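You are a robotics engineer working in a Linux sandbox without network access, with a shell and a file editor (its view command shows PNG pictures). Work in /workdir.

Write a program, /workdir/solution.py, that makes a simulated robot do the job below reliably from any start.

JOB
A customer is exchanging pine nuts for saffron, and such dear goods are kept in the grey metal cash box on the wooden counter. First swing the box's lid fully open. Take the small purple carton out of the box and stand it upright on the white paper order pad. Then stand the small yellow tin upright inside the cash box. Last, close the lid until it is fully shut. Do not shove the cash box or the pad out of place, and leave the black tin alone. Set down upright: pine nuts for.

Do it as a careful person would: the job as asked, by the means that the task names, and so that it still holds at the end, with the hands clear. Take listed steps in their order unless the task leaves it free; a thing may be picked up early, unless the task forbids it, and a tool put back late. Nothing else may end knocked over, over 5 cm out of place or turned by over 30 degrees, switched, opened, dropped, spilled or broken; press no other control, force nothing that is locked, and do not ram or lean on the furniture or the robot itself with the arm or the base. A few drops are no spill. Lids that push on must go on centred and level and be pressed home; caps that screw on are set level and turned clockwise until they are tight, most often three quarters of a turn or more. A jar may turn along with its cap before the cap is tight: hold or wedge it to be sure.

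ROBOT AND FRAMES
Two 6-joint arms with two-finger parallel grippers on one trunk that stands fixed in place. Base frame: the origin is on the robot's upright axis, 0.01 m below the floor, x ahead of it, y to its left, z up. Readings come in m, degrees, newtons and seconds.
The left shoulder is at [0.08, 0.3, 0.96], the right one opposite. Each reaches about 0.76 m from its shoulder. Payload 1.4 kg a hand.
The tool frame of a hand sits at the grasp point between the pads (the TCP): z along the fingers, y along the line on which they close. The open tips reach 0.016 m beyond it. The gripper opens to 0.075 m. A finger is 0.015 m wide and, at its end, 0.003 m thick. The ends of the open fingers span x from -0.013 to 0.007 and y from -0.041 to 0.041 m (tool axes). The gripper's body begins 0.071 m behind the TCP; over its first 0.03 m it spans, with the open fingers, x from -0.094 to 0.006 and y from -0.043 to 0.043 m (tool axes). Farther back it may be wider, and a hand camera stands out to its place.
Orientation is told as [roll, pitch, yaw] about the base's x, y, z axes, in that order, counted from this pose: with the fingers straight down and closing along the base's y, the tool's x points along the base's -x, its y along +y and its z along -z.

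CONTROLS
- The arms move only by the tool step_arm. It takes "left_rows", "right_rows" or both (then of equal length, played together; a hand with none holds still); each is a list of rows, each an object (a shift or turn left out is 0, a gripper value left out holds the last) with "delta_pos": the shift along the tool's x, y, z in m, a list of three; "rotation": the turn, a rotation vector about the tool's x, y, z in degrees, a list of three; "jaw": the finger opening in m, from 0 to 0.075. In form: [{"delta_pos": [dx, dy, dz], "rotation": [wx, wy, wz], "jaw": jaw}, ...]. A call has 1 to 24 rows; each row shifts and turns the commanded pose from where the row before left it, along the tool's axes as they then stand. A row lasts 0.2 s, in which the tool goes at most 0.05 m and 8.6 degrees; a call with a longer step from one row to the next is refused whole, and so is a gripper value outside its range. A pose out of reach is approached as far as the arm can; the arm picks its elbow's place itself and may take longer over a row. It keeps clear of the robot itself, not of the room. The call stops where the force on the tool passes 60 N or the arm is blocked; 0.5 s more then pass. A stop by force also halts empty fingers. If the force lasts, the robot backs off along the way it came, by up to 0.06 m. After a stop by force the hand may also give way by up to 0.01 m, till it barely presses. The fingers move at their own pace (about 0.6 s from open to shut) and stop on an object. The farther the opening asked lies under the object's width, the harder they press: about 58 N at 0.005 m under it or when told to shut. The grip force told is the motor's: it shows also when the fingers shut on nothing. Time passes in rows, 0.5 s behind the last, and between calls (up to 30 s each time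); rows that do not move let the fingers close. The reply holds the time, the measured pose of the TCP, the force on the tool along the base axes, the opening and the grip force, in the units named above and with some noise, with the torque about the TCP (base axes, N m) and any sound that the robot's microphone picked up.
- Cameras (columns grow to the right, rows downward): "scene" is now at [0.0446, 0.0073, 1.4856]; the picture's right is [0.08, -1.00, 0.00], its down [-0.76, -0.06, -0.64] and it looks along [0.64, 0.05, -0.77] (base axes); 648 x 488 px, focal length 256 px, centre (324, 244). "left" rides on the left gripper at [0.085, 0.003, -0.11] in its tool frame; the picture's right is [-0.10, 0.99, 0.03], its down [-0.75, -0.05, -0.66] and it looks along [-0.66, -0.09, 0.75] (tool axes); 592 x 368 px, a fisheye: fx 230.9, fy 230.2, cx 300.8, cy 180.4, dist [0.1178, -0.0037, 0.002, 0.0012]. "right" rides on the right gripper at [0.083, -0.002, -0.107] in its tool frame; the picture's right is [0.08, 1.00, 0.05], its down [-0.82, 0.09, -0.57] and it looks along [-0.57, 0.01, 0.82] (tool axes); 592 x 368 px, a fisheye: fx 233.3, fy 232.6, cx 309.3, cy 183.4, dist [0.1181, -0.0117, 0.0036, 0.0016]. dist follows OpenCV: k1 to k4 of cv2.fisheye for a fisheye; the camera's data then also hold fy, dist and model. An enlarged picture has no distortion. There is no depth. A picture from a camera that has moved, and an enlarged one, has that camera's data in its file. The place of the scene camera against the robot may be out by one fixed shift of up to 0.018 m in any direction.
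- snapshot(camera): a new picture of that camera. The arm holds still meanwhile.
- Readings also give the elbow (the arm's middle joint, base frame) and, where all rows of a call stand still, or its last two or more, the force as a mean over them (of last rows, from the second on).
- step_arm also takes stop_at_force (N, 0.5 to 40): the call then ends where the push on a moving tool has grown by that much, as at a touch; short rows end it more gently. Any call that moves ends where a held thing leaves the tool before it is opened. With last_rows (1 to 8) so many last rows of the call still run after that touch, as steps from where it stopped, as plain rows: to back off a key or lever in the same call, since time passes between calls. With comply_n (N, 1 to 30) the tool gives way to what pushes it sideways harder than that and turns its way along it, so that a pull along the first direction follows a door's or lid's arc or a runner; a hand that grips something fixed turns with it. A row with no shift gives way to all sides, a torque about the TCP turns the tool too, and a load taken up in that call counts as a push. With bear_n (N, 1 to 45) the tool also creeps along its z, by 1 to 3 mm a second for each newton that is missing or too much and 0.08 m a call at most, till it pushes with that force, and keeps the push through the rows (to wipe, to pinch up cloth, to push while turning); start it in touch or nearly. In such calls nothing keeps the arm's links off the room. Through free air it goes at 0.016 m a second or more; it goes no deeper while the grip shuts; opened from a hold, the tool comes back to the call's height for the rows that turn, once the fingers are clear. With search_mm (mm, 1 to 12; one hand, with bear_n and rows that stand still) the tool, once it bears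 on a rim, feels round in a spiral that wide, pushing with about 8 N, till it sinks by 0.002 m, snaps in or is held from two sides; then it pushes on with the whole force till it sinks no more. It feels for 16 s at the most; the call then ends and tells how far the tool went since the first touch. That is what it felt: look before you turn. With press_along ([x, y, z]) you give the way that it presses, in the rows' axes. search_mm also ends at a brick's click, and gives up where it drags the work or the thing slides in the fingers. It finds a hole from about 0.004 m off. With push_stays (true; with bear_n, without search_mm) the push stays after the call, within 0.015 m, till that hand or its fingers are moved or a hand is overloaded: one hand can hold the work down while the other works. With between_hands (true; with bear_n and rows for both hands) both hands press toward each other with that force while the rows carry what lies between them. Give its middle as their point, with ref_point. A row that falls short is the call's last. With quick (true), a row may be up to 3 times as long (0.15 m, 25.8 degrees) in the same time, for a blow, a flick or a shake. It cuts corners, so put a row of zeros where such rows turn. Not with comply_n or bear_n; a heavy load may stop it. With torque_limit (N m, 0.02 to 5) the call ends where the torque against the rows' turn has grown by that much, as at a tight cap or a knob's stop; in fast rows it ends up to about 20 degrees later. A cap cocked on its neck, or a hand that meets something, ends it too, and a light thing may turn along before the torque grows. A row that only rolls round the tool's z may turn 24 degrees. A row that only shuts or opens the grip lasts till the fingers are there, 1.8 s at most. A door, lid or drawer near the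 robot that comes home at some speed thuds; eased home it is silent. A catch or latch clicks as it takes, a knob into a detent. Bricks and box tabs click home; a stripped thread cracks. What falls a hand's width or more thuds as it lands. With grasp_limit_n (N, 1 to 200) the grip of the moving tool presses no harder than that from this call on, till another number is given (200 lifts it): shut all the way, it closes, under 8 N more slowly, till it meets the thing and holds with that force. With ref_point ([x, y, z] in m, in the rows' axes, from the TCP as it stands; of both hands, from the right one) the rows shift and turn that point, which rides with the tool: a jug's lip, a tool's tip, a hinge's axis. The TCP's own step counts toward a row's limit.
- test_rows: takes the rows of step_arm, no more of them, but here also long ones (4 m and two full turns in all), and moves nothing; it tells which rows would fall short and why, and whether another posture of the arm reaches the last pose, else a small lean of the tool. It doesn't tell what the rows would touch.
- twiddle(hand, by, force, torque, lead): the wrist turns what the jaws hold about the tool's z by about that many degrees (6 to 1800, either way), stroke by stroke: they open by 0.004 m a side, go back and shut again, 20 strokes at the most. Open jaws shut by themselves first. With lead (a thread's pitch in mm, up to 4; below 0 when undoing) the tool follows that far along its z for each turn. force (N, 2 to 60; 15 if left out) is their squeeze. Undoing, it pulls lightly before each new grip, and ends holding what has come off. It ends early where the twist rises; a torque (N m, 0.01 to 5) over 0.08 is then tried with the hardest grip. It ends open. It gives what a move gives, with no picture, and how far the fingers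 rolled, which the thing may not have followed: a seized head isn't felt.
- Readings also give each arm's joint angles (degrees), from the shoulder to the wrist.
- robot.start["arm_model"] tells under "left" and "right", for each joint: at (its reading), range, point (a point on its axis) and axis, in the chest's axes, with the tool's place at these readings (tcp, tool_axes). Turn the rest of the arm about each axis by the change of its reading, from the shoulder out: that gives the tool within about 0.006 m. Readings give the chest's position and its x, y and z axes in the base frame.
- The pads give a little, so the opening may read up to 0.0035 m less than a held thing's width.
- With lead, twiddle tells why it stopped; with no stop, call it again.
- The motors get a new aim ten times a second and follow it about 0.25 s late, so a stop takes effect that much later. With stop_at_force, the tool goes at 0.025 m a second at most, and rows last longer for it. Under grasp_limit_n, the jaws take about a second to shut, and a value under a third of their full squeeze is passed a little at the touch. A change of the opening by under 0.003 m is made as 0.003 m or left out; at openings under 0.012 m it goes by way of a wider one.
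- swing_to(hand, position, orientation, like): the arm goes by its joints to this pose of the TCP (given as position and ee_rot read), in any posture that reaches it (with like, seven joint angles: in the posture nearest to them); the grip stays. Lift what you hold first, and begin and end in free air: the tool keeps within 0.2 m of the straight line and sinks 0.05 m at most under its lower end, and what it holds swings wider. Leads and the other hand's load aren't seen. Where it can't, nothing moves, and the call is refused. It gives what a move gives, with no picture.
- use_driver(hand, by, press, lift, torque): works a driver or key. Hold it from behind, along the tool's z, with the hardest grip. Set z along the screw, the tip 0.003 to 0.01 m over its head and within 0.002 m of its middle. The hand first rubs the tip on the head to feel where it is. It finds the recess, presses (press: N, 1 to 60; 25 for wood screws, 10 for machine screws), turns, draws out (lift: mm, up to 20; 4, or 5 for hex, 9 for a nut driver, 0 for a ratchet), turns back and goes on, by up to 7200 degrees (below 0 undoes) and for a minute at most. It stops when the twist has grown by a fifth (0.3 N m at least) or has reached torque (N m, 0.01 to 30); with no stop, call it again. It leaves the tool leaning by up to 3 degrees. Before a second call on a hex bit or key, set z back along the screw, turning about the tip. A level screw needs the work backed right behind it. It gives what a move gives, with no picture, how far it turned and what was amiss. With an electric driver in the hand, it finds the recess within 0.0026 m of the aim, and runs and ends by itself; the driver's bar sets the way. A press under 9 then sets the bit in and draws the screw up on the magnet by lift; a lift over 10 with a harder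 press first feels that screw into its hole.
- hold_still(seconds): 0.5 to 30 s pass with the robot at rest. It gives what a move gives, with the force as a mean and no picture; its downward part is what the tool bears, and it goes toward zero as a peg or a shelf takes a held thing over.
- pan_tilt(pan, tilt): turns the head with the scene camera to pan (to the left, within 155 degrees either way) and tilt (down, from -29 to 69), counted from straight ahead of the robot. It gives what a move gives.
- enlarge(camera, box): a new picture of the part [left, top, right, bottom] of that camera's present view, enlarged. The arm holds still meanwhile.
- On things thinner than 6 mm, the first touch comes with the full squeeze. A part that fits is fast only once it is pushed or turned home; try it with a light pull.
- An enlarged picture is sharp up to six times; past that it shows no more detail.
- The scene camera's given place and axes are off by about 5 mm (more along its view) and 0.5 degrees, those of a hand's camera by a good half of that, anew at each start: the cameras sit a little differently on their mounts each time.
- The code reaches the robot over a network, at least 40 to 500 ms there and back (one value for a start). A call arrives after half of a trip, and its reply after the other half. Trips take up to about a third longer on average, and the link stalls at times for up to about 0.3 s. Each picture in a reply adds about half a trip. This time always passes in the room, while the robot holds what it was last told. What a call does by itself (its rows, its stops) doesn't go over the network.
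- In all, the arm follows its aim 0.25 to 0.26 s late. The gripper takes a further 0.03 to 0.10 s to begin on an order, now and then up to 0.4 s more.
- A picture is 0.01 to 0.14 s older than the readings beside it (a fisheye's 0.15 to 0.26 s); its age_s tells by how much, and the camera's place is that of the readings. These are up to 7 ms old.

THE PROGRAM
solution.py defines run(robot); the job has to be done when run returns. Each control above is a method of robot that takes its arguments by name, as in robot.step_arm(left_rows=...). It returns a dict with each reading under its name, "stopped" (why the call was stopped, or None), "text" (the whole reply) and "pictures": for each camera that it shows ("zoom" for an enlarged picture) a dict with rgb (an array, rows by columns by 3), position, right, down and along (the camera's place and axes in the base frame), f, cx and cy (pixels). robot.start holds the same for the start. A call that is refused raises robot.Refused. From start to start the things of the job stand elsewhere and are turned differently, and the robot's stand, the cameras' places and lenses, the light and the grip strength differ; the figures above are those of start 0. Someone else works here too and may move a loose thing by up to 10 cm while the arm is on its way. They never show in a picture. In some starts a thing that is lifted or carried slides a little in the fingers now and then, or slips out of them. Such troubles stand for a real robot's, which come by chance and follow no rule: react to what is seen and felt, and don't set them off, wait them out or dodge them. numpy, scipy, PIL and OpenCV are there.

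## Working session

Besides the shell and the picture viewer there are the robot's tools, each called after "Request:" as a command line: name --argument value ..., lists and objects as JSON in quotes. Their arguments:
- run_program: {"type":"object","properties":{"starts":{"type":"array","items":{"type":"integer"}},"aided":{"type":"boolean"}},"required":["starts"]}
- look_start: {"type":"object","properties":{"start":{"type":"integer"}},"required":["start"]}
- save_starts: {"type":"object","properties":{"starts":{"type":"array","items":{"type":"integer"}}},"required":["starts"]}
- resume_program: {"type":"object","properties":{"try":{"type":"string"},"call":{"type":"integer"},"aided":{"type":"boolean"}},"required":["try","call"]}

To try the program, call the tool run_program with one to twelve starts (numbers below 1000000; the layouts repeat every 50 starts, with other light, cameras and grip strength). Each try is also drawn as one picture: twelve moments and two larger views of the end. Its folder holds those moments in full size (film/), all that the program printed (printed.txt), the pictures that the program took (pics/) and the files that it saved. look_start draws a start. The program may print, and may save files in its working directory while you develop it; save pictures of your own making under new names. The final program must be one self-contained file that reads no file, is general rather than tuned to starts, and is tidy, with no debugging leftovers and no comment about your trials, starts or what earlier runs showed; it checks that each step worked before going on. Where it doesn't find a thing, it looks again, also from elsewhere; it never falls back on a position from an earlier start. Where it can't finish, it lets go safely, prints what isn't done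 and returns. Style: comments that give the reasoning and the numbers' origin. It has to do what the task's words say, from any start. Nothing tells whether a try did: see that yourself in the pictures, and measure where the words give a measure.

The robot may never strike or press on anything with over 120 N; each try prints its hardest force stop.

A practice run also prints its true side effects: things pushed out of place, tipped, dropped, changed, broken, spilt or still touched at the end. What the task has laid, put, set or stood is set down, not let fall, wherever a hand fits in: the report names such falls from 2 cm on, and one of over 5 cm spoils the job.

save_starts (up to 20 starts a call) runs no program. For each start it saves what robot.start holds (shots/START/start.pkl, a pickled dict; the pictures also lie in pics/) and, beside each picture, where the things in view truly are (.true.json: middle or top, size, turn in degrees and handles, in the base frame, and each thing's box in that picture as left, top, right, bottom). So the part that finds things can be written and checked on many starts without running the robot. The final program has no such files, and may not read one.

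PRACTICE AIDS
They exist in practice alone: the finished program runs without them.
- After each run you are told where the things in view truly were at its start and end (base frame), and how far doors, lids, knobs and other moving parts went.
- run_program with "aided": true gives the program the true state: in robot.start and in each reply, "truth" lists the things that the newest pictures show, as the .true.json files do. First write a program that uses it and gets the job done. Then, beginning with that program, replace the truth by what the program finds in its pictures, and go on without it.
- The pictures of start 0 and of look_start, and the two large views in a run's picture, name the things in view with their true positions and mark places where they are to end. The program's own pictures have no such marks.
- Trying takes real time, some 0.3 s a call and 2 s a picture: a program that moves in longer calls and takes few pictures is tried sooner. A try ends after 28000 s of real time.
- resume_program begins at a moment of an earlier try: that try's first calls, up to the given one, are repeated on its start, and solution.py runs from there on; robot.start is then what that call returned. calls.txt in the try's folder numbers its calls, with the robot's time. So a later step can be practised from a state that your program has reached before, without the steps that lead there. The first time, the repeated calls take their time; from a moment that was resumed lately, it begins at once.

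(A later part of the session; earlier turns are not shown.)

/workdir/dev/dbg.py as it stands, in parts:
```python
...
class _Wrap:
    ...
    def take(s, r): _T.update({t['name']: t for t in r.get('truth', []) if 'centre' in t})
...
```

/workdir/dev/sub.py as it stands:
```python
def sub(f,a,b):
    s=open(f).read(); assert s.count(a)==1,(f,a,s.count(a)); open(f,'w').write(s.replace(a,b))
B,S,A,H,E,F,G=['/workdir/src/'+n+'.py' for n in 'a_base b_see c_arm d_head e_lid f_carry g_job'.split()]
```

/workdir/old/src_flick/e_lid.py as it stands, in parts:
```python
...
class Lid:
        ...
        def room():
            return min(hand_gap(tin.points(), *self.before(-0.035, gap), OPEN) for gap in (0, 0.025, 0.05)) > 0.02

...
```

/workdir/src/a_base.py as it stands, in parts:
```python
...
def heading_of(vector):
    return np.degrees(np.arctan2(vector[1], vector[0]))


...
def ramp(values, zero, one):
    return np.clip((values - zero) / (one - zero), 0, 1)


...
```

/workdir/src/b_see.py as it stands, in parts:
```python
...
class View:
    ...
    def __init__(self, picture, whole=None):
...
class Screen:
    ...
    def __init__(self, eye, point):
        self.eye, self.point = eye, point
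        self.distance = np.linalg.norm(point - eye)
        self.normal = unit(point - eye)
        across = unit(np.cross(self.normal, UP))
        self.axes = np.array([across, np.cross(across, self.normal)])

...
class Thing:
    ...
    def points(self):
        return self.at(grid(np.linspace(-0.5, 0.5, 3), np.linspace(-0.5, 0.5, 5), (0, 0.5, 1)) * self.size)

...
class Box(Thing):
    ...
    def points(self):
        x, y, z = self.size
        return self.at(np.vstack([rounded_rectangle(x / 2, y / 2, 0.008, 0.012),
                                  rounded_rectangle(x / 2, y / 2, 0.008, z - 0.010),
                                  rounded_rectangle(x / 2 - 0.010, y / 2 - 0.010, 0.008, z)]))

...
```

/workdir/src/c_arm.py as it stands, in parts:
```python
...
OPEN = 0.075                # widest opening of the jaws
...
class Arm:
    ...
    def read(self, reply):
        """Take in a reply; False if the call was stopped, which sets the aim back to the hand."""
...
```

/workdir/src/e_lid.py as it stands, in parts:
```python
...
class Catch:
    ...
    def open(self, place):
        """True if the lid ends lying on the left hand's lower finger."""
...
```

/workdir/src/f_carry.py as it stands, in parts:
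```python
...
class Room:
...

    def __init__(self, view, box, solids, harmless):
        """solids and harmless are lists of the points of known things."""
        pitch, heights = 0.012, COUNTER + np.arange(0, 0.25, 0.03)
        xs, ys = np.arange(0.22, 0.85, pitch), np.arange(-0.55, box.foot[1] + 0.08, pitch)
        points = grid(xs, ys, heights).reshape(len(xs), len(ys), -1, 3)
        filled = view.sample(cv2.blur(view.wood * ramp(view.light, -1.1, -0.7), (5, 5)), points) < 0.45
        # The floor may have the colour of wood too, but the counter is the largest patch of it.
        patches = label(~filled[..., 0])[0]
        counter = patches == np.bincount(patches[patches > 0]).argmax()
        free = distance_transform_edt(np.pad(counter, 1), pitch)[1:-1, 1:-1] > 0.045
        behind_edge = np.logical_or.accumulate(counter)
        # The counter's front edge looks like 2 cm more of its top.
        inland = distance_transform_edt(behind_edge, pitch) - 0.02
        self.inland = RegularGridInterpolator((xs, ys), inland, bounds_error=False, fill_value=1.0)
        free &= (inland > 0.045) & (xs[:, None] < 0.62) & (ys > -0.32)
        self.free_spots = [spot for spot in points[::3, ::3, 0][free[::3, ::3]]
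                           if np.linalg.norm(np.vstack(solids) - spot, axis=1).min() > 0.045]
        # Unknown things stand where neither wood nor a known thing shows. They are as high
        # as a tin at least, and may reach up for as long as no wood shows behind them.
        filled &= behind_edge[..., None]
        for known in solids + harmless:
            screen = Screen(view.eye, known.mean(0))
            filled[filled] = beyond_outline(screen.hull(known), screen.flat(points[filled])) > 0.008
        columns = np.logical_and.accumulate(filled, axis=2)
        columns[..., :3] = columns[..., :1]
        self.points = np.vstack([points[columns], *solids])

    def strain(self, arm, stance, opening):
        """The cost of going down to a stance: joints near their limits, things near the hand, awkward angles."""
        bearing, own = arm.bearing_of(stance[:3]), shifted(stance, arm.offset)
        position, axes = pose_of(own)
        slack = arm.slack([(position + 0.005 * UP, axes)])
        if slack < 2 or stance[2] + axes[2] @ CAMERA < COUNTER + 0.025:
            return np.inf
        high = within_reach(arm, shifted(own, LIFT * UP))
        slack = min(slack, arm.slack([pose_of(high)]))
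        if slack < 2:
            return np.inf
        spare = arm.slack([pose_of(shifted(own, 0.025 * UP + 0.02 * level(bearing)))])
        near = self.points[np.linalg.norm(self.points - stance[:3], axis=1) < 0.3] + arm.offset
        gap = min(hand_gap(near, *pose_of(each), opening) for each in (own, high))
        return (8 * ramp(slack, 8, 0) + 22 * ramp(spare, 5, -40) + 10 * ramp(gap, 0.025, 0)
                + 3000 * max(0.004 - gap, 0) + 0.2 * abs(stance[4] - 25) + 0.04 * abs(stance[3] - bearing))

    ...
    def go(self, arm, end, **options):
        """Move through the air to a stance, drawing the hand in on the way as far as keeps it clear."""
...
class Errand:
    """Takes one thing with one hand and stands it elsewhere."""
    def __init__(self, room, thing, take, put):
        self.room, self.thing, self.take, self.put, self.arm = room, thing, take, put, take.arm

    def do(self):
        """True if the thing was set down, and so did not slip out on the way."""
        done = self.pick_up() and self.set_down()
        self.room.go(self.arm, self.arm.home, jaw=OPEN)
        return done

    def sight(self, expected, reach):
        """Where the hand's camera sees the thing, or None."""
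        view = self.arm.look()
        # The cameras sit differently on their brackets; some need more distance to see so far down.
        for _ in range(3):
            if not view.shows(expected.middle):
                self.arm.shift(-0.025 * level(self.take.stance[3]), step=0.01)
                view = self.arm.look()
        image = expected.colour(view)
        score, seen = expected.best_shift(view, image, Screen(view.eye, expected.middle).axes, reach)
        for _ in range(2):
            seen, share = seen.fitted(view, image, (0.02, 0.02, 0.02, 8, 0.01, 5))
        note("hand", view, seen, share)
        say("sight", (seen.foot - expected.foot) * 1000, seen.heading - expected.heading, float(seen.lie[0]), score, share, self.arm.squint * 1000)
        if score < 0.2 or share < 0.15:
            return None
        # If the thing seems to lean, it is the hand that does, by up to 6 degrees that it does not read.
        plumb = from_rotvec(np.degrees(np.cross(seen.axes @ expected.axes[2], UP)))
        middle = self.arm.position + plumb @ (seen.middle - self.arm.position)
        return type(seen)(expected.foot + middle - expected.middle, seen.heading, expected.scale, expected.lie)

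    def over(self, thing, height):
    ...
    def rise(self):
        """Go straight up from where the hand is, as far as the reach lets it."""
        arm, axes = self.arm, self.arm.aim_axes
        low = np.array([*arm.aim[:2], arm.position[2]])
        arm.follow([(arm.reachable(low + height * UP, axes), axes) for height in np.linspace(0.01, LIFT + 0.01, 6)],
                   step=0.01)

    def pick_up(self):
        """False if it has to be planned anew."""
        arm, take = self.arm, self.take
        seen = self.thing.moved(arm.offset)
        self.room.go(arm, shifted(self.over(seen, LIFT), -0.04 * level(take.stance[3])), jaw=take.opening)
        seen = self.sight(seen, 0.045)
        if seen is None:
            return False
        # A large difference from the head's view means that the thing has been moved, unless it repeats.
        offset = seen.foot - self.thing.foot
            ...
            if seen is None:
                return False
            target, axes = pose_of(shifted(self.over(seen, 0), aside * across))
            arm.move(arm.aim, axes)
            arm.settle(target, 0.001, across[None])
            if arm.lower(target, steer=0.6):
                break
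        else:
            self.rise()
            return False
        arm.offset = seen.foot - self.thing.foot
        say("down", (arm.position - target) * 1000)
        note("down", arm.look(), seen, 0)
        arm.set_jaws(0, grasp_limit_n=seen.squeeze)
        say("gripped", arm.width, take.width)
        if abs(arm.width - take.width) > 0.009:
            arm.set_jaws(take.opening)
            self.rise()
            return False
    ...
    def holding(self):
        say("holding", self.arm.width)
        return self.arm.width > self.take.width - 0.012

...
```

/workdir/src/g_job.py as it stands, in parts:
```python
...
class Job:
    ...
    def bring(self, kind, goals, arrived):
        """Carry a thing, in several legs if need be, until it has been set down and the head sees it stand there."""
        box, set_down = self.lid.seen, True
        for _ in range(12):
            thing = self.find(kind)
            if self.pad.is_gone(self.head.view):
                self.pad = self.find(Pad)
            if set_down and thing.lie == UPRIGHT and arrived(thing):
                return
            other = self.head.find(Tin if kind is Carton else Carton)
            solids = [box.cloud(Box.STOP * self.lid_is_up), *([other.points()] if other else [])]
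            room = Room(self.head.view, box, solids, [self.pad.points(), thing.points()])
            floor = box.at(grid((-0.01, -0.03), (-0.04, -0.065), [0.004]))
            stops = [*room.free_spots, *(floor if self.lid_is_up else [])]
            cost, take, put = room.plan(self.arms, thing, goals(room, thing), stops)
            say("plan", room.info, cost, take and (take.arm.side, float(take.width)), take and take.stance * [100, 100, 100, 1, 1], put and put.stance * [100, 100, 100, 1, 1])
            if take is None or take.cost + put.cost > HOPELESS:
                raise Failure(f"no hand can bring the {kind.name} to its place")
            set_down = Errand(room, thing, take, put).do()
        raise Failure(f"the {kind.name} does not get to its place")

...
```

View /workdir/pics/m.png

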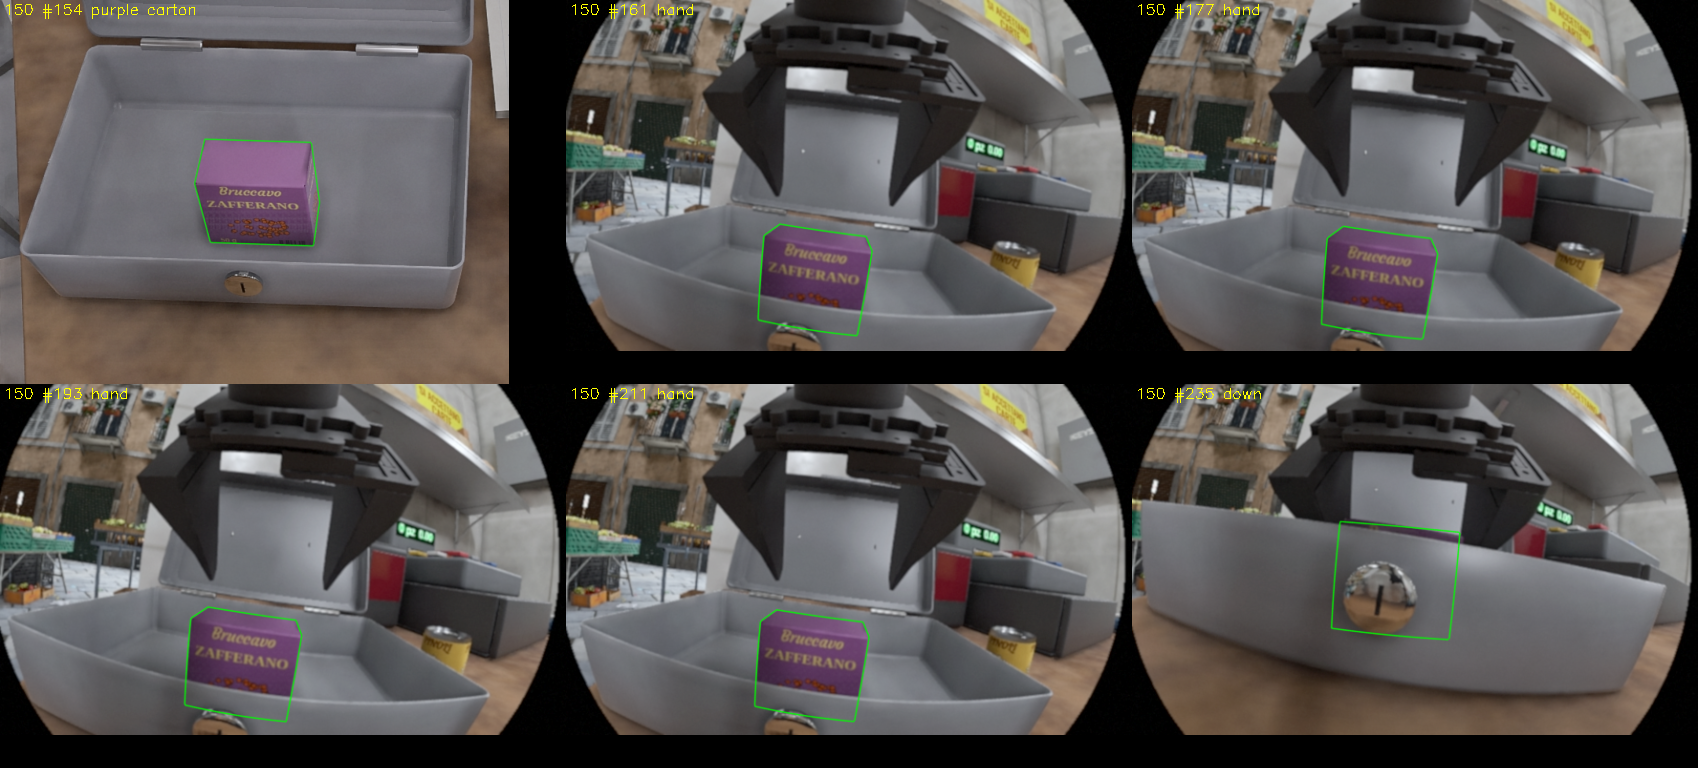

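```bash
cd /workdir; cat > /tmp/e.py <<'E'
exec(open('dev/sub.py').read())
sub(F,'''    def __init__(self, view, box, solids, harmless):
        """solids and harmless are lists of the points of known things."""
''','''    def __init__(self, view, box, solids, harmless, missed=()):
        """solids and harmless are lists of the points of known things; missed lists grips that did not take."""
        self.missed = missed
''')
sub(F,'''        return (8 * ramp(slack, 8, 0) + 22 * ramp(spare, 5, -40) + 10 * ramp(gap, 0.025, 0)
''','''        misses = sum(grip.arm is arm and (abs(grip.stance - stance) < [0.04, 0.04, 0.04, 20, 12]).all()
                     for grip in self.missed)
        return (8 * ramp(slack, 8, 0) + 22 * ramp(spare, 5, -40) + 10 * ramp(gap, 0.025, 0) + 8 * misses ** 2
''')
sub(F,'''        """The cost of going down to a stance: joints near their limits, things near the hand, awkward angles."""
''','''        """The cost of going down to a stance.

        It counts joints near their limits, things near the hand, earlier misses and awkward angles.
        """
''')
sub(F,'''        done = self.pick_up() and self.set_down()
        self.room.go(self.arm, self.arm.home, jaw=OPEN)
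        return done
''','''        self.taken = self.pick_up()
        done = self.taken and self.holding() and self.set_down()
        self.room.go(self.arm, self.arm.home, jaw=OPEN)
        return done
''')
sub(F,'''        self.rise()
        return self.holding()
''','''        self.rise()
        return True
''')
sub(F,'''take, put, take.arm
''','''take, put, take.arm
        self.taken = False
''')
sub(F,'''        """False if it has to be planned anew."""''','''        """False if the jaws did not get hold of it."""''')
sub(F,'''        return type(seen)(expected.foot + middle - expected.middle, seen.heading, expected.scale, expected.lie)
''','''        heading = expected.heading + heading_of(plumb @ seen.axes @ expected.axes[0])
        return type(seen)(expected.foot + middle - expected.middle, heading, expected.scale, expected.lie)
''')
sub(G,'''        box, set_down = self.lid.seen, True
''','''        box, set_down, missed = self.lid.seen, True, []
''')
sub(G,'''[self.pad.points(), thing.points()])''','''[self.pad.points(), thing.points()], missed)''')
sub(G,'''            set_down = Errand(room, thing, take, put).do()
''','''            errand = Errand(room, thing, take, put)
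            set_down = errand.do()
            missed = [] if errand.taken else [*missed, take]
''')
E
python /tmp/e.py; cat src/d_head.py src/e_lid.py; sed -n '1,/^class Thing/p' src/b_see.py
```

```text
# ---------------------------------------------------------------- the head camera

class Head:
    """The scene camera. It has no depth, so it places things as if the counter were COUNTER high."""

    def __init__(self, robot):
        self.robot = robot
        self.view = None

    def look(self, pan=-8, tilt=50):
        self.robot.pan_tilt(pan=pan, tilt=tilt)
        self.view = View(self.robot.snapshot(camera="scene")["pictures"]["scene"])

    def close_up(self, point, width):
        """An enlarged picture that is so many metres wide at the point."""
        view = self.view
        rows, columns = view.light.shape
        half = np.array([1, rows / columns]) * view.picture["f"] * width / 2 / np.linalg.norm(point - view.eye)
        middle = np.clip(view.pixels(point), half, [columns, rows] - half)
        box = [int(edge) for edge in (*(middle - half), *(middle + half))]
        return View(self.robot.enlarge(camera="scene", box=box)["pictures"]["zoom"], view)

    def find(self, kind):
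        """The thing in the present view, or None."""
        thing = search(self.view, kind)
        if thing is None:
            return None
        near = self.close_up(thing.middle, max(kind.size) + 0.25)
        thing, share = thing.as_it_lies(near)
        note(kind.name, near, thing, share)
        return thing if share > 0.25 else None

    def rear_edge(self, box):
        """The change of colour across the shut box's rear edge, in steps of 0.2 mm, where no arm hides it."""
        strip = box.at(grid(np.arange(0.05, 0.13, 0.0002), np.linspace(-0.11, -0.04, 40), [Box.size[2]]))
        view = self.close_up(strip.mean(0), 0.3)
        return gaussian_filter1d(view.sample(Box.colour(view), strip).reshape(-1, 40).mean(1), 4, order=1)

    def sees_lid_up(self, box):
        """The lid rests only shut or at its stop, and there it hides the wood behind the box."""
        self.look()
        strip = box.at(grid(np.linspace(0.11, 0.14, 6), np.linspace(-0.1, -0.03, 12), [Box.size[2]]))
        say("wood behind", self.view.sample(self.view.wood, strip).mean())
        return self.view.sample(self.view.wood, strip).mean() < 0.4

    def lock_of(self, box):
        """The box's lock where it is now, or None."""
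        view = self.close_up(box.lock().middle, 0.3)
        score, lock = box.lock().best_shift(view, Lock.colour(view), np.eye(3)[:2], 0.04)
        note("head lock", view, lock, score)
        return lock if score > Lock.least_score else None


# ---------------------------------------------------------------- the lid

class LidHand:
    """A hand at the front of the cash box, with one finger above the other and the camera toward the other arm."""

    RIM = 0.170             # from the hinge to the lid's front wall

    def __init__(self, arm, head, box):
        self.arm, self.head = arm, head
        # The box as the head sees it, and as this arm's own readings place it.
        self.seen = self.box = box
        self.ahead, self.leftward = level(box.heading), level(box.heading + 90)
        # The hand's heading against the box's, and how far left of the lock it works.
        self.skew = self.aside = 0

    def directions(self, angle):
        """Along the lid away from the hinge, and the way in which it opens."""
        swing = turn(self.leftward, angle)
        return swing @ -self.ahead, swing @ UP

    def rim(self, angle, inward=0.0):
        return (self.box.at(Box.HINGE) + self.aside * self.leftward
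                + (self.RIM * self.box.scale - inward) * self.directions(angle)[0])

    def hand(self, point, tilt=80, deep=0.0, opening=OPEN):
        """The pose that has the lower fingertip so deep beyond the point."""
        axes = hand_axes(self.box.heading + self.skew, tilt, -90 * self.arm.outward)
        return point - axes @ self.lower_tip(opening) + deep * axes[:, 2], axes

    def lower_tip(self, opening):
        return np.array([0, self.arm.outward * opening / 2, TIP])

    def before(self, height, gap=0.0, *posture):
        """In front of the shut box; heights count from the seam between box and lid."""
        return self.hand(self.rim(0) - gap * self.ahead + height * UP, *posture)

    def bearing(self, angle, pose, inward=0.0):
        """The aim that bears the lid's weight, 2.3 N at the rim and none at 75 degrees, where it balances."""
        outward, opening = self.directions(angle)
        return self.arm.pushing(*pose, 2.3 * np.cos(np.radians(angle + 15)) * opening - inward * outward)

    def aim_at_lock(self, reach):
        """Correct the box's place, sideways and in height, by where the hand's camera sees the lock."""
        view, lock = self.arm.look(), self.box.lock()
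        score, seen = lock.best_shift(view, Lock.colour(view), np.array([self.leftward, UP]), reach)
        note("lock", view, seen, score)
        say("lock shift", (seen.foot - lock.foot) * 1000, score)
        if score > Lock.least_score:
            self.box = self.box.moved(seen.foot - lock.foot)

    def touch(self, expected):
        """Creep up to the box; False if the finger misses it.

        The box slides at less force than the arm feels, but the head sees it move by 0.6 mm.
        """
        arm, edge = self.arm, self.head.rear_edge(self.seen)
        while (arm.aim - expected) @ self.ahead < 0.05 and arm.joints(arm.aim, arm.aim_axes)[2] > Arm.LOWEST[2] + 2:
            arm.shift(0.004 * self.ahead + np.clip(0.4 * (expected - arm.position), -0.002, 0.002) * UP)
            nudge = np.correlate(self.head.rear_edge(self.seen), edge, "full").argmax() - len(edge) + 1
            if nudge >= 3:
                say("touched", nudge * 0.2, (arm.position - expected) * 1000)
                self.box = self.box.moved((arm.position - expected) @ self.ahead * self.ahead)
                self.seen = self.seen.moved(0.0002 * nudge * self.ahead)
                return True
        return False

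    def follow_box(self, seen):
        """Keep up with a box that the head has seen move."""
        self.box, self.seen = self.box.moved(seen.foot - self.seen.foot), seen


class Lifter(LidHand):
    """The right hand: it pinches the lip above the lock, near its left end, to pull the catch open."""

    TILT, JAWS, ASIDE = 85, 0.032, 0.016

    def at_lip(self, gap=0.0, above=0.0):
        """The lip is 10 mm thick and begins just above the seam."""
        self.aside = self.ASIDE
        return self.before(0.006 + above, gap, self.TILT, 0, 0)

    def is_clear_of(self, tin, least=0.015):
        return min(hand_gap(tin.points(), *self.at_lip(gap), self.JAWS) for gap in (0, 0.025, 0.05)) > least

    def clear_spots(self, spots, tin):
        """The nearest of the spots where the tin is well out of this hand's way and not in the other's."""
        spots = [spot for spot in spots if (self.seen.foot - spot) @ self.leftward > 0.1
                 and self.is_clear_of(tin.moved(spot - tin.foot), 0.035)]
        return sorted(spots, key=lambda spot: np.linalg.norm(spot - tin.foot))[:12]

    def waiting(self):
        """A pose between the lip and the arm's park: drawn in, but with the wrist already bent."""
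        arm = self.arm
        there, home = arm.joints(*self.at_lip(0.04, 0.08)), arm.joints(arm.home[:3], hand_axes(*arm.home[3:]))
        return arm.pose(there + (home - there) * [0.5, 1, 1, 0.4, 0, 0])

    def pinch_lip(self):
        arm = self.arm
        arm.travel(*self.waiting(), jaw=self.JAWS, step=0.045)
        arm.travel(*self.at_lip(0.04, 0.08))
        # At the lip's height the lower finger would hide the lock.
        arm.move(*self.at_lip(0.04, 0.05), step=0.015)
        self.aim_at_lock(0.055)
        for _ in range(4):
            arm.move(*self.at_lip(0.035, 0.018), step=0.015)
            self.aim_at_lock(0.028)
            arm.follow([self.at_lip(0.035), self.at_lip(0.02)], step=0.008)
            arm.settle(self.at_lip()[0], 0.0015, np.array([self.leftward, UP]))
            if self.touch(self.at_lip()[0]):
                arm.set_jaws(0, grasp_limit_n=200)
                say("lip", arm.width, (arm.position - self.at_lip()[0]) * 1000)
                if 0.004 < arm.width < 0.015:
                    return True
                arm.set_jaws(self.JAWS)
            arm.move(*self.at_lip(0.035), step=0.015)
        return False

    def draw_back(self, place):
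        """Each touch nudges the box ahead: bring it back to its place, and 8 mm more for the touches to come."""
        arm, start = self.arm, self.arm.position
        arm.settle(start + place - self.seen.foot - 0.008 * self.ahead, 0.001, self.ahead[None])
        arm.shift((arm.position - arm.aim) @ self.ahead * self.ahead)
        self.follow_box(self.seen.moved((arm.position - start) @ self.ahead * self.ahead))
        say("drawn", (arm.position - start) * 1000, arm.width)

    def let_go(self):
        """The camera lies under the other hand and has to come out sideways."""
        arm = self.arm
        arm.move(arm.position, arm.axes, step=0.004)
        arm.set_jaws(self.JAWS)
        say("gone 1")
        arm.shift(-0.04 * arm.aim_axes[:, 2], step=0.01)
        arm.shift((self.at_lip(0, 0.09)[0] - arm.aim) * UP - 0.16 * self.leftward, step=0.02)
        say("gone 2")
        arm.travel(*self.waiting())
        arm.park()


class Swinger(LidHand):
    """The left hand: it holds the box down while the catch is pulled, and swings the lid."""

    DEPTH = 0.029           # from the lid's rim to the inside of its top
    NAIL_TILT = 43

    def __init__(self, arm, head, box):
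        super().__init__(arm, head, box)

        def ease(skew):
            self.skew = skew
            slack = arm.slack([self.before(-0.04, 0.06), self.before(0.07, 0.06),
                               self.hooking(62, 0.02, 3), self.hooking(3, -0.04)])
            bend = abs(arm.joints(*self.before(0))[4])
            position, axes = self.stretched(self.rim(Box.STOP), 80, 0.02)
            short = max((self.hand(self.rim(Box.STOP), 103, 0.02)[0] - position) @ self.ahead, 0)
            return 4 * min(slack, 8) - 0.5 * max(bend, 25) - abs(skew) - 30 * axes[2, 2] - 2000 * short

        self.skew = self.swing_skew = max((-22, -15, -8, 0, 8, 15), key=ease)
        self.nail_skew = self.sag = 0

    def stretched(self, point, tilt, *fingers):
        """The hand's pose at a point, with the wrist lowered as far as the reach demands."""
        while tilt < 103 and self.arm.joints(*self.hand(point, tilt, *fingers))[2] < Arm.LOWEST[2] + 6:
            tilt += 1
        position, axes = self.hand(point, tilt, *fingers)
        return self.arm.reachable(position, axes, 3), axes

    def hooking(self, angle, deep, pull=0.0, below=0.0, opening=OPEN):
        """The lower finger lies so deep under the lid's front wall, flat from 80 degrees on, and pulls it outward."""
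        tilt = np.interp(angle, (0, 30, 62, 80, Box.STOP), (53, 82, 100, 100, 80))
        return self.bearing(angle, self.stretched(self.rim(angle, 0.003 + below), tilt, deep, opening), -pull)

    def locate(self):
        """Sight the lock and touch the wall beside it; False if the finger misses the box."""
        arm, self.skew, self.aside = self.arm, self.swing_skew, 0
        arm.travel(*self.before(0.07, 0.05), jaw=OPEN)
        arm.move(*self.before(0.01, 0.05))
        self.aim_at_lock(0.05)
        for gap in (0.04, 0.015, 0.015):
            arm.move(*self.before(-0.022, gap))
            touched, touch = self.touch(self.before(-0.022)[0]), arm.position
            arm.move(*self.before(-0.03, 0.025), step=0.01)
            # With the distance known the sighting gives the true height: was it the wall, not the lip?
            self.aim_at_lock(0.024)
            say("touch height", (touch - self.before(0)[0])[2])
            if touched and -0.036 < (touch - self.before(0)[0])[2] < -0.006:
                break
        arm.park()
        return touched

    def at_seam(self, height, gap=0.0, aside=0.0):
        """The nail's pose: fingers steep, a finger's width beyond the end of the lip; flatter high up, for reach."""
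        self.skew, self.aside = self.nail_skew, 0.052 + aside
        return self.before(height, gap, self.NAIL_TILT + 14 * ramp(height, 0.04, 0.09))

    def feel_top(self):
        """The fingers sag less when they point down, so the height is felt anew, on the lid's top."""
        arm, top = self.arm, self.at_seam(0.032, -0.025)[0]
        arm.travel(*self.at_seam(0.09, -0.025), jaw=OPEN)
        arm.move(top + 0.015 * UP, step=0.012)
        arm.lower(top - 0.05 * UP)
        say("top", (arm.position - top) * 1000)
        self.sag = (top - arm.position)[2]
        self.box = self.box.moved(-self.sag * UP)
        arm.follow([self.at_seam(0.055, gap) for gap in (-0.025, 0.025)], step=0.012)

    def set_nail(self, aside):
        """Put the lower fingertip against the lid's wall, from where it can slide down into the seam."""
        arm, wall = self.arm, self.at_seam(0.012, 0, aside)
        arm.move(wall[0] - 0.025 * self.ahead, wall[1], step=0.012)
        arm.settle(wall[0], 0.002, np.array([self.leftward, UP]))
        arm.follow([wall, arm.pushing(*wall, 2 * self.ahead - UP, self.lower_tip(OPEN))], step=0.005)
        say("nail", self.tip() * 1000, arm.joints(arm.position, arm.axes))

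    def tip(self):
        """How far the lower fingertip is ahead of, left of and above its place in the seam."""
        return (self.arm.position + self.arm.axes @ self.lower_tip(OPEN) - self.rim(0)) @ turn(UP, self.box.heading)

    def swing_up(self, start):
        """Lead the lid right to its stop; falling there, it could throw the box over.

        The finger's friction brakes it. A pinch this deep would jam and lever the box about.
        """
        arm, deep, poses = self.arm, self.DEPTH * self.box.scale, []
        for angle, self.skew in np.linspace((start + 5, self.skew), (56, self.swing_skew), 10):
            self.box = self.box.moved(self.sag / 10 * UP)
            poses.append(self.hooking(angle, np.interp(angle, (35, 56), (0.02, deep))))
        arm.follow(poses[:5], step=0.01)
        say("half", (arm.position - arm.aim) * 1000, arm.joints(arm.position, arm.axes) - arm.joints(arm.aim, arm.aim_axes))
        arm.follow(poses[5:], step=0.01)
        say("inside", (arm.position - arm.aim) * 1000, arm.joints(arm.position, arm.axes) - arm.joints(arm.aim, arm.aim_axes))
        for angles in ((62, 65), (71, 74), (78, 82), (86, 89), (92, 95), (98, 101), (104,)):
            arm.follow([self.hooking(angle, deep, 2.5) for angle in angles], step=0.005)
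            say("arc", angles[-1], (arm.position - arm.aim) * 1000, arm.joints(arm.position, arm.axes) - arm.joints(arm.aim, arm.aim_axes))
        arm.move(*self.hooking(Box.STOP - 2, deep, below=0.025), step=0.005)
        say("let go")
        arm.withdraw()

    def pinch(self, deep):
        """Take the open lid by its front wall; the lower finger goes first, so that it lies flat."""
        arm = self.arm
        arm.travel(*self.hooking(Box.STOP, -0.05, below=0.025), jaw=OPEN)
        arm.move(*self.hooking(Box.STOP, deep, below=0.025), step=0.008)
        for opening in (OPEN, 0.055, 0.035, 0.02):
            arm.move(*self.hooking(Box.STOP, deep, 1, opening=opening), jaw=opening, step=0.008, grasp_limit_n=20)
        arm.set_jaws(0)
        say("pinched", arm.width, (arm.position - arm.aim) * 1000)

    def let_down(self, deep):
        """Draw the lid past its balance, let it ride down on the lower finger and slip that out."""
        arm = self.arm
        for angles in ((103, 101), (98, 95), (91, 87), range(82, 59, -5)):
            arm.follow([self.hooking(angle, deep, 0.5, opening=0.012) for angle in angles], step=0.004, jaw=0)
            say("pull", angles[-1], arm.width, (arm.position - arm.aim) * 1000)
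        for opening in (0.035, 0.055, OPEN):
            arm.move(*self.hooking(58, deep, opening=opening), jaw=opening, step=0.008)
        arm.follow([self.hooking(angle, 0.017) for angle in range(54, 3, -5)], step=0.01)
        say("low")
        arm.move(*self.hooking(2, -0.04), step=0.004)
        say("out", arm.heard)
        arm.park()

    def press(self, force):
        """Push down on the front of the lid."""
        arm = self.arm
        spot = self.box.at((-0.06, 0, Box.size[2]))
        axes = hand_axes(arm.bearing_of(spot), 50)
        arm.travel(spot + 0.06 * UP, axes, jaw=0.03)
        arm.follow([(spot + 0.01 * UP, axes), arm.pushing(spot, axes, -force * UP)], step=0.01)
        say("pressed", force, arm.heard)
        arm.move(spot + 0.07 * UP, axes)
        arm.park()

    def close(self):
        # Where the fingers would have to point upward to reach the lip, take the rim nearer to the arm.
        self.skew = self.swing_skew
        for self.aside in (0, 0.045, 0.09):
            if self.hooking(Box.STOP, 0.024)[1][2, 2] < 0.09:
                break
        say("aside", self.aside)
        for deep in (0.024, 0.032, 0.04, 0.05):
            self.arm.heard = ""
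            self.pinch(deep)
            self.let_down(deep)
            if not self.head.sees_lid_up(self.seen):
                break
        else:
            raise Failure("the lid does not come down")
        for force in (6, 20):
            if "click" not in self.arm.heard:
                self.press(force)
        if "click" not in self.arm.heard:
            raise Failure("the lid is down, but its catch was not heard to click")


class Catch:
    """Both hands' work on the catch.

    The catch holds up to three times the box's weight, and the shut lid covers
    all that the box could be held down by, save the top of its wall in the
    1.5 mm seam. So the left hand hooks a fingertip in there like a nail while
    the right one tugs at the lip. The left upper finger stops the lid's jump.
    """

    AJAR = 15               # degrees; the finger then lies under the lid's rim and above the carton
    REST = (7, 12)          # N up at the lip and down in the seam between tugs; 7 N keep a freed lid ajar
    TUGS = range(12, 49, 4)     # N; catches take up to about 42 N

    def __init__(self, swinger, lifter):
        self.swinger, self.lifter = swinger, lifter
        self.left, self.right = swinger.arm, lifter.arm
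        self.nail = self.lip = None

    def strain(self, lift, down):
        """The aims for these forces.

        A push keeps the nail in the seam; the pinch and the counter's friction bear it.
        The hands also pull apart along the seam, which helps their aims to pass each other.
        """
        push, apart = (4.5 + 0.2 * down) * self.swinger.ahead, min(0.3 * lift, 5) * self.swinger.leftward
        return {self.left: self.left.pushing(*self.nail, push + apart - down * UP, self.swinger.lower_tip(OPEN)),
                self.right: self.right.pushing(*self.lip, lift * UP - apart - 0.7 * push, (0, 0, TIP))}

    def tug(self, lift):
        """The aims from rest up to a tug and back, 8 N apart; the box's own weight takes 4 N of it."""
        levels = np.linspace(self.REST, (lift, max(lift - 4, self.REST[1])), 2 + (lift - 8) // 8)
        return [self.strain(*forces) for forces in (*levels[1:], *levels[::-1])]

    def spread(self, spare):
        """Turn the hands apart until their aims can pass each other: in a tug these lie 0.3 m above and below them."""
        swinger, lifter = self.swinger, self.lifter
        for lifter.skew in range(6, 35, 4):
            swinger.nail_skew = -22 - lifter.skew / 2
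            self.nail, self.lip = swinger.at_seam(0, 0.005, -spare), lifter.at_lip()
            way = [{self.left: swinger.at_seam(0.06, 0.03), self.right: lifter.at_lip(0.03)}, self.strain(0, 0),
                   *self.tug(self.TUGS[-1])]
            if self.right.slack([lifter.at_lip(0.04, 0.08), lifter.at_lip(0.04), self.lip]) > 6 and can_pass(way):
                break
        say("spread", lifter.skew, swinger.nail_skew)

    def seat_nail(self):
        """Slide the fingertip down the lid's wall, slowly, or it would skip the seam. True if it stays there."""
        swinger, left = self.swinger, self.left
        axes, self.lip = left.axes, (self.right.position, self.right.axes)
        for down in (2, 3, 4, 5, 6, 7, 9, 12):
            self.nail = left.position - swinger.tip()[1] * swinger.leftward, axes
            move_together(self.strain(2, down), 0.25)
            say("seat", down, swinger.tip() * 1000)
        if -0.014 < swinger.tip()[2] < 0.008:
            return True
        self.relax()
        return False

    def relax(self):
        move_together({self.left: self.nail, self.right: self.lip})

    def pull(self):
        """Tug harder and harder; a lasting pull the robot would take for a blocked arm. True once the lid is ajar."""
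        for lift in self.TUGS:
            aims, seated = self.tug(lift), self.swinger.tip()
            held = can_pass(aims) and play(aims, quick=True) and self.right.width > 0.004
            say("pull", lift, held, self.swinger.tip() * 1000, (self.right.position - self.lip[0]) * 1000, self.right.width)
            if not held:
                # The lid's jump may tear the lip from the fingers, but then the nail has run in under it.
                ahead, _, up = self.swinger.tip() - seated
                if ahead > 0.012 and up > -0.012:
                    return True
                break
            if self.right.position[2] > self.lip[0][2] + 0.012:
                return True
        self.relax()
        return False

    def hand_over(self):
        """Ease both hands off together and bring the nail's finger up under the lid."""
        swinger, lifter, (position, axes) = self.swinger, self.lifter, self.lip
        rim = swinger.rim(self.AJAR)
        move_together({self.left: swinger.hand(rim - 0.008 * UP, swinger.NAIL_TILT, 0.024),
                       self.right: self.right.pushing(position + rim - swinger.rim(0), axes, 3.5 * UP)})
        say("relaxed", swinger.tip() * 1000, (self.right.position - position) * 1000, self.right.width)
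        # A flatter finger bears the lid better, if the right hand's camera leaves room for that.
        for tilt in (55, swinger.NAIL_TILT):
            if move_together({self.left: swinger.bearing(self.AJAR, swinger.hand(rim, tilt, 0.026), 1)}, 3):
                break
        say("propped", swinger.tip() * 1000, (self.right.position - position) * 1000, self.right.width)

    def open(self, place):
        """True if the lid ends lying on the left hand's lower finger."""
        swinger, lifter = self.swinger, self.lifter
        if not swinger.locate():
            return False
        # About half of the left hand's correction is the head's error, and so holds for the right one too.
        lifter.seen, lifter.box = swinger.seen, swinger.seen.moved((swinger.box.foot - swinger.seen.foot) / 2)
        ajar = False
        if lifter.pinch_lip():
            lifter.draw_back(place)
            swinger.follow_box(lifter.seen)
            swinger.feel_top()
            for aside in (0, 0.005, 0.01):
                swinger.set_nail(aside)
                if self.seat_nail():
                    ajar = self.pull()
                    break
        if ajar:
            self.hand_over()
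        lifter.let_go()
        say("lifter gone", swinger.tip() * 1000)
        return ajar


# ---------------------------------------------------------------- pictures

def densest(samples, start, width):
    """The densest spot of a cloud of samples near start (mean shift)."""
    spot = np.array(start, float)
    for factor in (3, 2, 2, 1, 1, 1, 1):
        weight = np.exp(-0.5 * (((samples - spot) / (factor * width)) ** 2).sum(1)) + 1e-30
        spot = weight @ samples / weight.sum()
    return spot


class View:
    """A picture with its camera and with colours that the light does not change.

    red = ln(R/G) and yellow = ln(G/B) are counted from the picture's commonest
    tint, which is the grey of wall, box and robot. On that scale the wood lies
    near (0.24, 0.30), the tin's label near (0.16, 0.6) and the carton near
    (0.43, -0.4).
    """

    def __init__(self, picture, whole=None):
        self.picture = picture
        self.eye = np.array(picture["position"], float)
        self.axes = np.column_stack([picture[name] for name in ("right", "down", "along")])
        # The offset of 6 grey levels keeps the grain of dark parts from looking coloured.
        log = np.log(cv2.GaussianBlur(picture["rgb"].astype(np.float32), (0, 0), 0.7) + 6)
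        tint = log[..., :2] - log[..., 1:]
        self.grey = whole.grey if whole else densest(tint[::3, ::3][log[::3, ::3, 1] > 3], (0, 0), 0.04)
        self.red, self.yellow = np.moveaxis(tint - self.grey, 2, 0)
        self.wood = ramp(np.minimum(self.red / 0.24, self.yellow / 0.30), 0.15, 0.75)
        wooden = self.wood >= 0.8 * self.wood.max()
        self.wood_tint = whole.wood_tint if whole else densest(tint[wooden][::9] - self.grey, (0.24, 0.30), 0.04)
        self.light = log.mean(2) - np.percentile(log.mean(2)[wooden], 60)

    def pixels(self, points):
        camera = self.picture
        x, y, z = np.moveaxis((points - self.eye) @ self.axes, -1, 0)
        if camera.get("model") == "fisheye":
            radius = np.hypot(x, y) + 1e-12
            angle = np.arctan2(radius, z)
            scale = angle * np.polyval([*camera["dist"][::-1], 1], angle ** 2) / radius
        else:
            scale = 1 / np.maximum(z, 1e-3)
        return camera["cx"] + camera["f"] * x * scale, camera["cy"] + camera.get("fy", camera["f"]) * y * scale

    def shows(self, point):
        return not np.isnan(self.sample(self.light, point[None], np.nan)).any()

    def sample(self, image, points, outside=0.0):
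        columns, rows = self.pixels(points)
        return map_coordinates(image, [rows, columns], order=1, cval=outside)


class Screen:
    """The plane through a point that faces an eye; outlines are compared on it, in metres."""

    def __init__(self, eye, point):
        self.eye, self.point = eye, point
        self.distance = np.linalg.norm(point - eye)
        self.normal = unit(point - eye)
        across = unit(np.cross(self.normal, UP))
        self.axes = np.array([across, np.cross(across, self.normal)])

    def flat(self, points):
        rays = points - self.eye
        return rays @ self.axes.T * (self.distance / (rays @ self.normal))[..., None]

    def solid(self, flat):
        return self.point + flat @ self.axes

    def hull(self, points):
        flat = self.flat(points)
        return flat[cv2.convexHull(flat.astype(np.float32), returnPoints=False)[:, 0]]


def along_outline(polygon, count):
    """Evenly spaced points on a counter-clockwise polygon, and the outward normals there."""
    sides = np.roll(polygon, -1, 0) - polygon
    lengths = np.linalg.norm(sides, axis=1) + 1e-12
    ends = np.cumsum(lengths)
    at = (np.arange(count) + 0.5) / count * ends[-1]
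    side = np.searchsorted(ends, at)
    forward = sides[side] / lengths[side, None]
    points = polygon[side] + forward * (at - ends[side] + lengths[side])[:, None]
    return points, forward[:, ::-1] * [1, -1]


def beyond_outline(polygon, points):
    """Signed distance of points from a counter-clockwise polygon (outside is positive)."""
    sides = np.roll(polygon, -1, 0) - polygon
    offsets = points[:, None] - polygon
    share = np.clip((offsets * sides).sum(2) / ((sides ** 2).sum(1) + 1e-18), 0, 1)
    gaps = np.linalg.norm(offsets - share[..., None] * sides, axis=2)
    outward = np.sign(offsets[..., 0] * sides[:, 1] - offsets[..., 1] * sides[:, 0])
    return (gaps * outward)[np.arange(len(points)), gaps.argmin(1)]


def rounded_rectangle(half_x, half_y, radius, height):
    angles = np.radians([corner + step for corner in (0, 90, 180, 270) for step in (1, 30, 60, 89)])
    cos, sin = np.cos(angles), np.sin(angles)
    return np.column_stack([np.sign(cos) * (half_x - radius) + radius * cos,
                            np.sign(sin) * (half_y - radius) + radius * sin,
                            np.full(len(angles), height)])


# ---------------------------------------------------------------- things

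# How a thing may lie, as a turn from upright.
UPRIGHT, ON_FACE, ON_SIDE, ON_HEAD = (0, 0, 0), (0, 90, 0), (-90, 0, 0), (0, 180, 0)
# How far a rough match of the head camera may be off; it cannot tell heights.
HEAD_FREEDOM = (0.02, 0.02, 0, 10, 0.04, 0)


class Thing:
```

```bash
cd /workdir; sed -n '/^class Lock/,$p' src/b_see.py; cat dev/chk.py; sed -n '30,80p' dev/dbg.py; cat dev/sub.py
```

```text
class Lock(Thing):
    """The shiny disc in the middle of the box's front wall, just under the lid's lip. It mirrors the wood."""

    size = (0.020, 0.020, 0.020)
    least_score = 0.3
    apartness = 2           # or a corner of the counter would pass for it

    @staticmethod
    def colour(view):
        """Warm, but not plain red."""
        return ramp(view.red + view.yellow, 0.12, 0.4) * ramp(view.red - view.yellow, 0.6, 0.35)

    def points(self):
        radius = self.size[2] / 2
        return self.at(rounded_rectangle(radius, radius, radius, 0)[:, ::-1] + [0, 0, radius])


def search(view, kind):
    """The best match for a kind of thing on the part of the counter that the arms reach, or None."""
    image = kind.colour(view)
    spots = grid(np.arange(0.33, 0.8, 0.12), np.arange(-0.5, 0.35, 0.12), [COUNTER])
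    matches = [kind(spot, heading).best_shift(view, image, np.eye(3)[:2], 0.06)
               for spot in spots for heading in kind.headings()]
    score, thing = max(matches, key=lambda match: match[0] - match[1].doubt(view))
    return thing if score > kind.least_score else None


# crude lint: unknown attributes and names, unused definitions
import ast,builtins,numpy as np,cv2,sys
from scipy.spatial.transform import Rotation
t=ast.parse(open('/workdir/solution.py').read()); N=list(ast.walk(t))
d={n.name for n in N if isinstance(n,(ast.FunctionDef,ast.ClassDef))}|{n.id for n in N if isinstance(n,ast.Name) and isinstance(n.ctx,ast.Store)}|{n.attr for n in N if isinstance(n,ast.Attribute) and isinstance(n.ctx,ast.Store)}|{a.asname or a.name for n in N if isinstance(n,(ast.Import,ast.ImportFrom)) for a in n.names}
args={n.arg for n in N if isinstance(n,ast.arg)}|{n.name for n in N if isinstance(n,ast.ExceptHandler)}
k=set().union(*map(dir,(np,np.ndarray,np.linalg,cv2,Rotation,str,list,dict,set)))|set('step_arm snapshot enlarge hold_still pan_tilt test_rows print_exc format_exc dump query write'.split())
bad={n.attr for n in N if isinstance(n,ast.Attribute)}-d-k|{n.id for n in N if isinstance(n,ast.Name)}-d-args-set(dir(builtins))
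if bad: print('UNKNOWN',bad)
if len(sys.argv)>1: print('unused',d-{n.attr for n in N if isinstance(n,ast.Attribute) and isinstance(n.ctx,ast.Load)}-{n.id for n in N if isinstance(n,ast.Name) and isinstance(n.ctx,ast.Load)})
        def f(**kw):
            r = getattr(s.robot, name)(**kw); _N[0] += 1; s.take(r)
            h = [l for l in r['text'].splitlines() if l.startswith('heard')]
            if r.get('stopped') or h: say('!!', r.get('stopped'), h)
            return r
        return f
_run = run
def run(robot):
    try: _run(_Wrap(robot))
    except Exception as e: print(repr(e)); _LOG.append(_tb.format_exc())
    finally:
        say('end'); _pk.dump(_OUT, open('out.pkl', 'wb')); open('log.txt', 'w').write('\n'.join(_LOG) + '\n')
def sub(f,a,b):
    s=open(f).read(); assert s.count(a)==1,(f,a,s.count(a)); open(f,'w').write(s.replace(a,b))
B,S,A,H,E,F,G=['/workdir/src/'+n+'.py' for n in 'a_base b_see c_arm d_head e_lid f_carry g_job'.split()]
```

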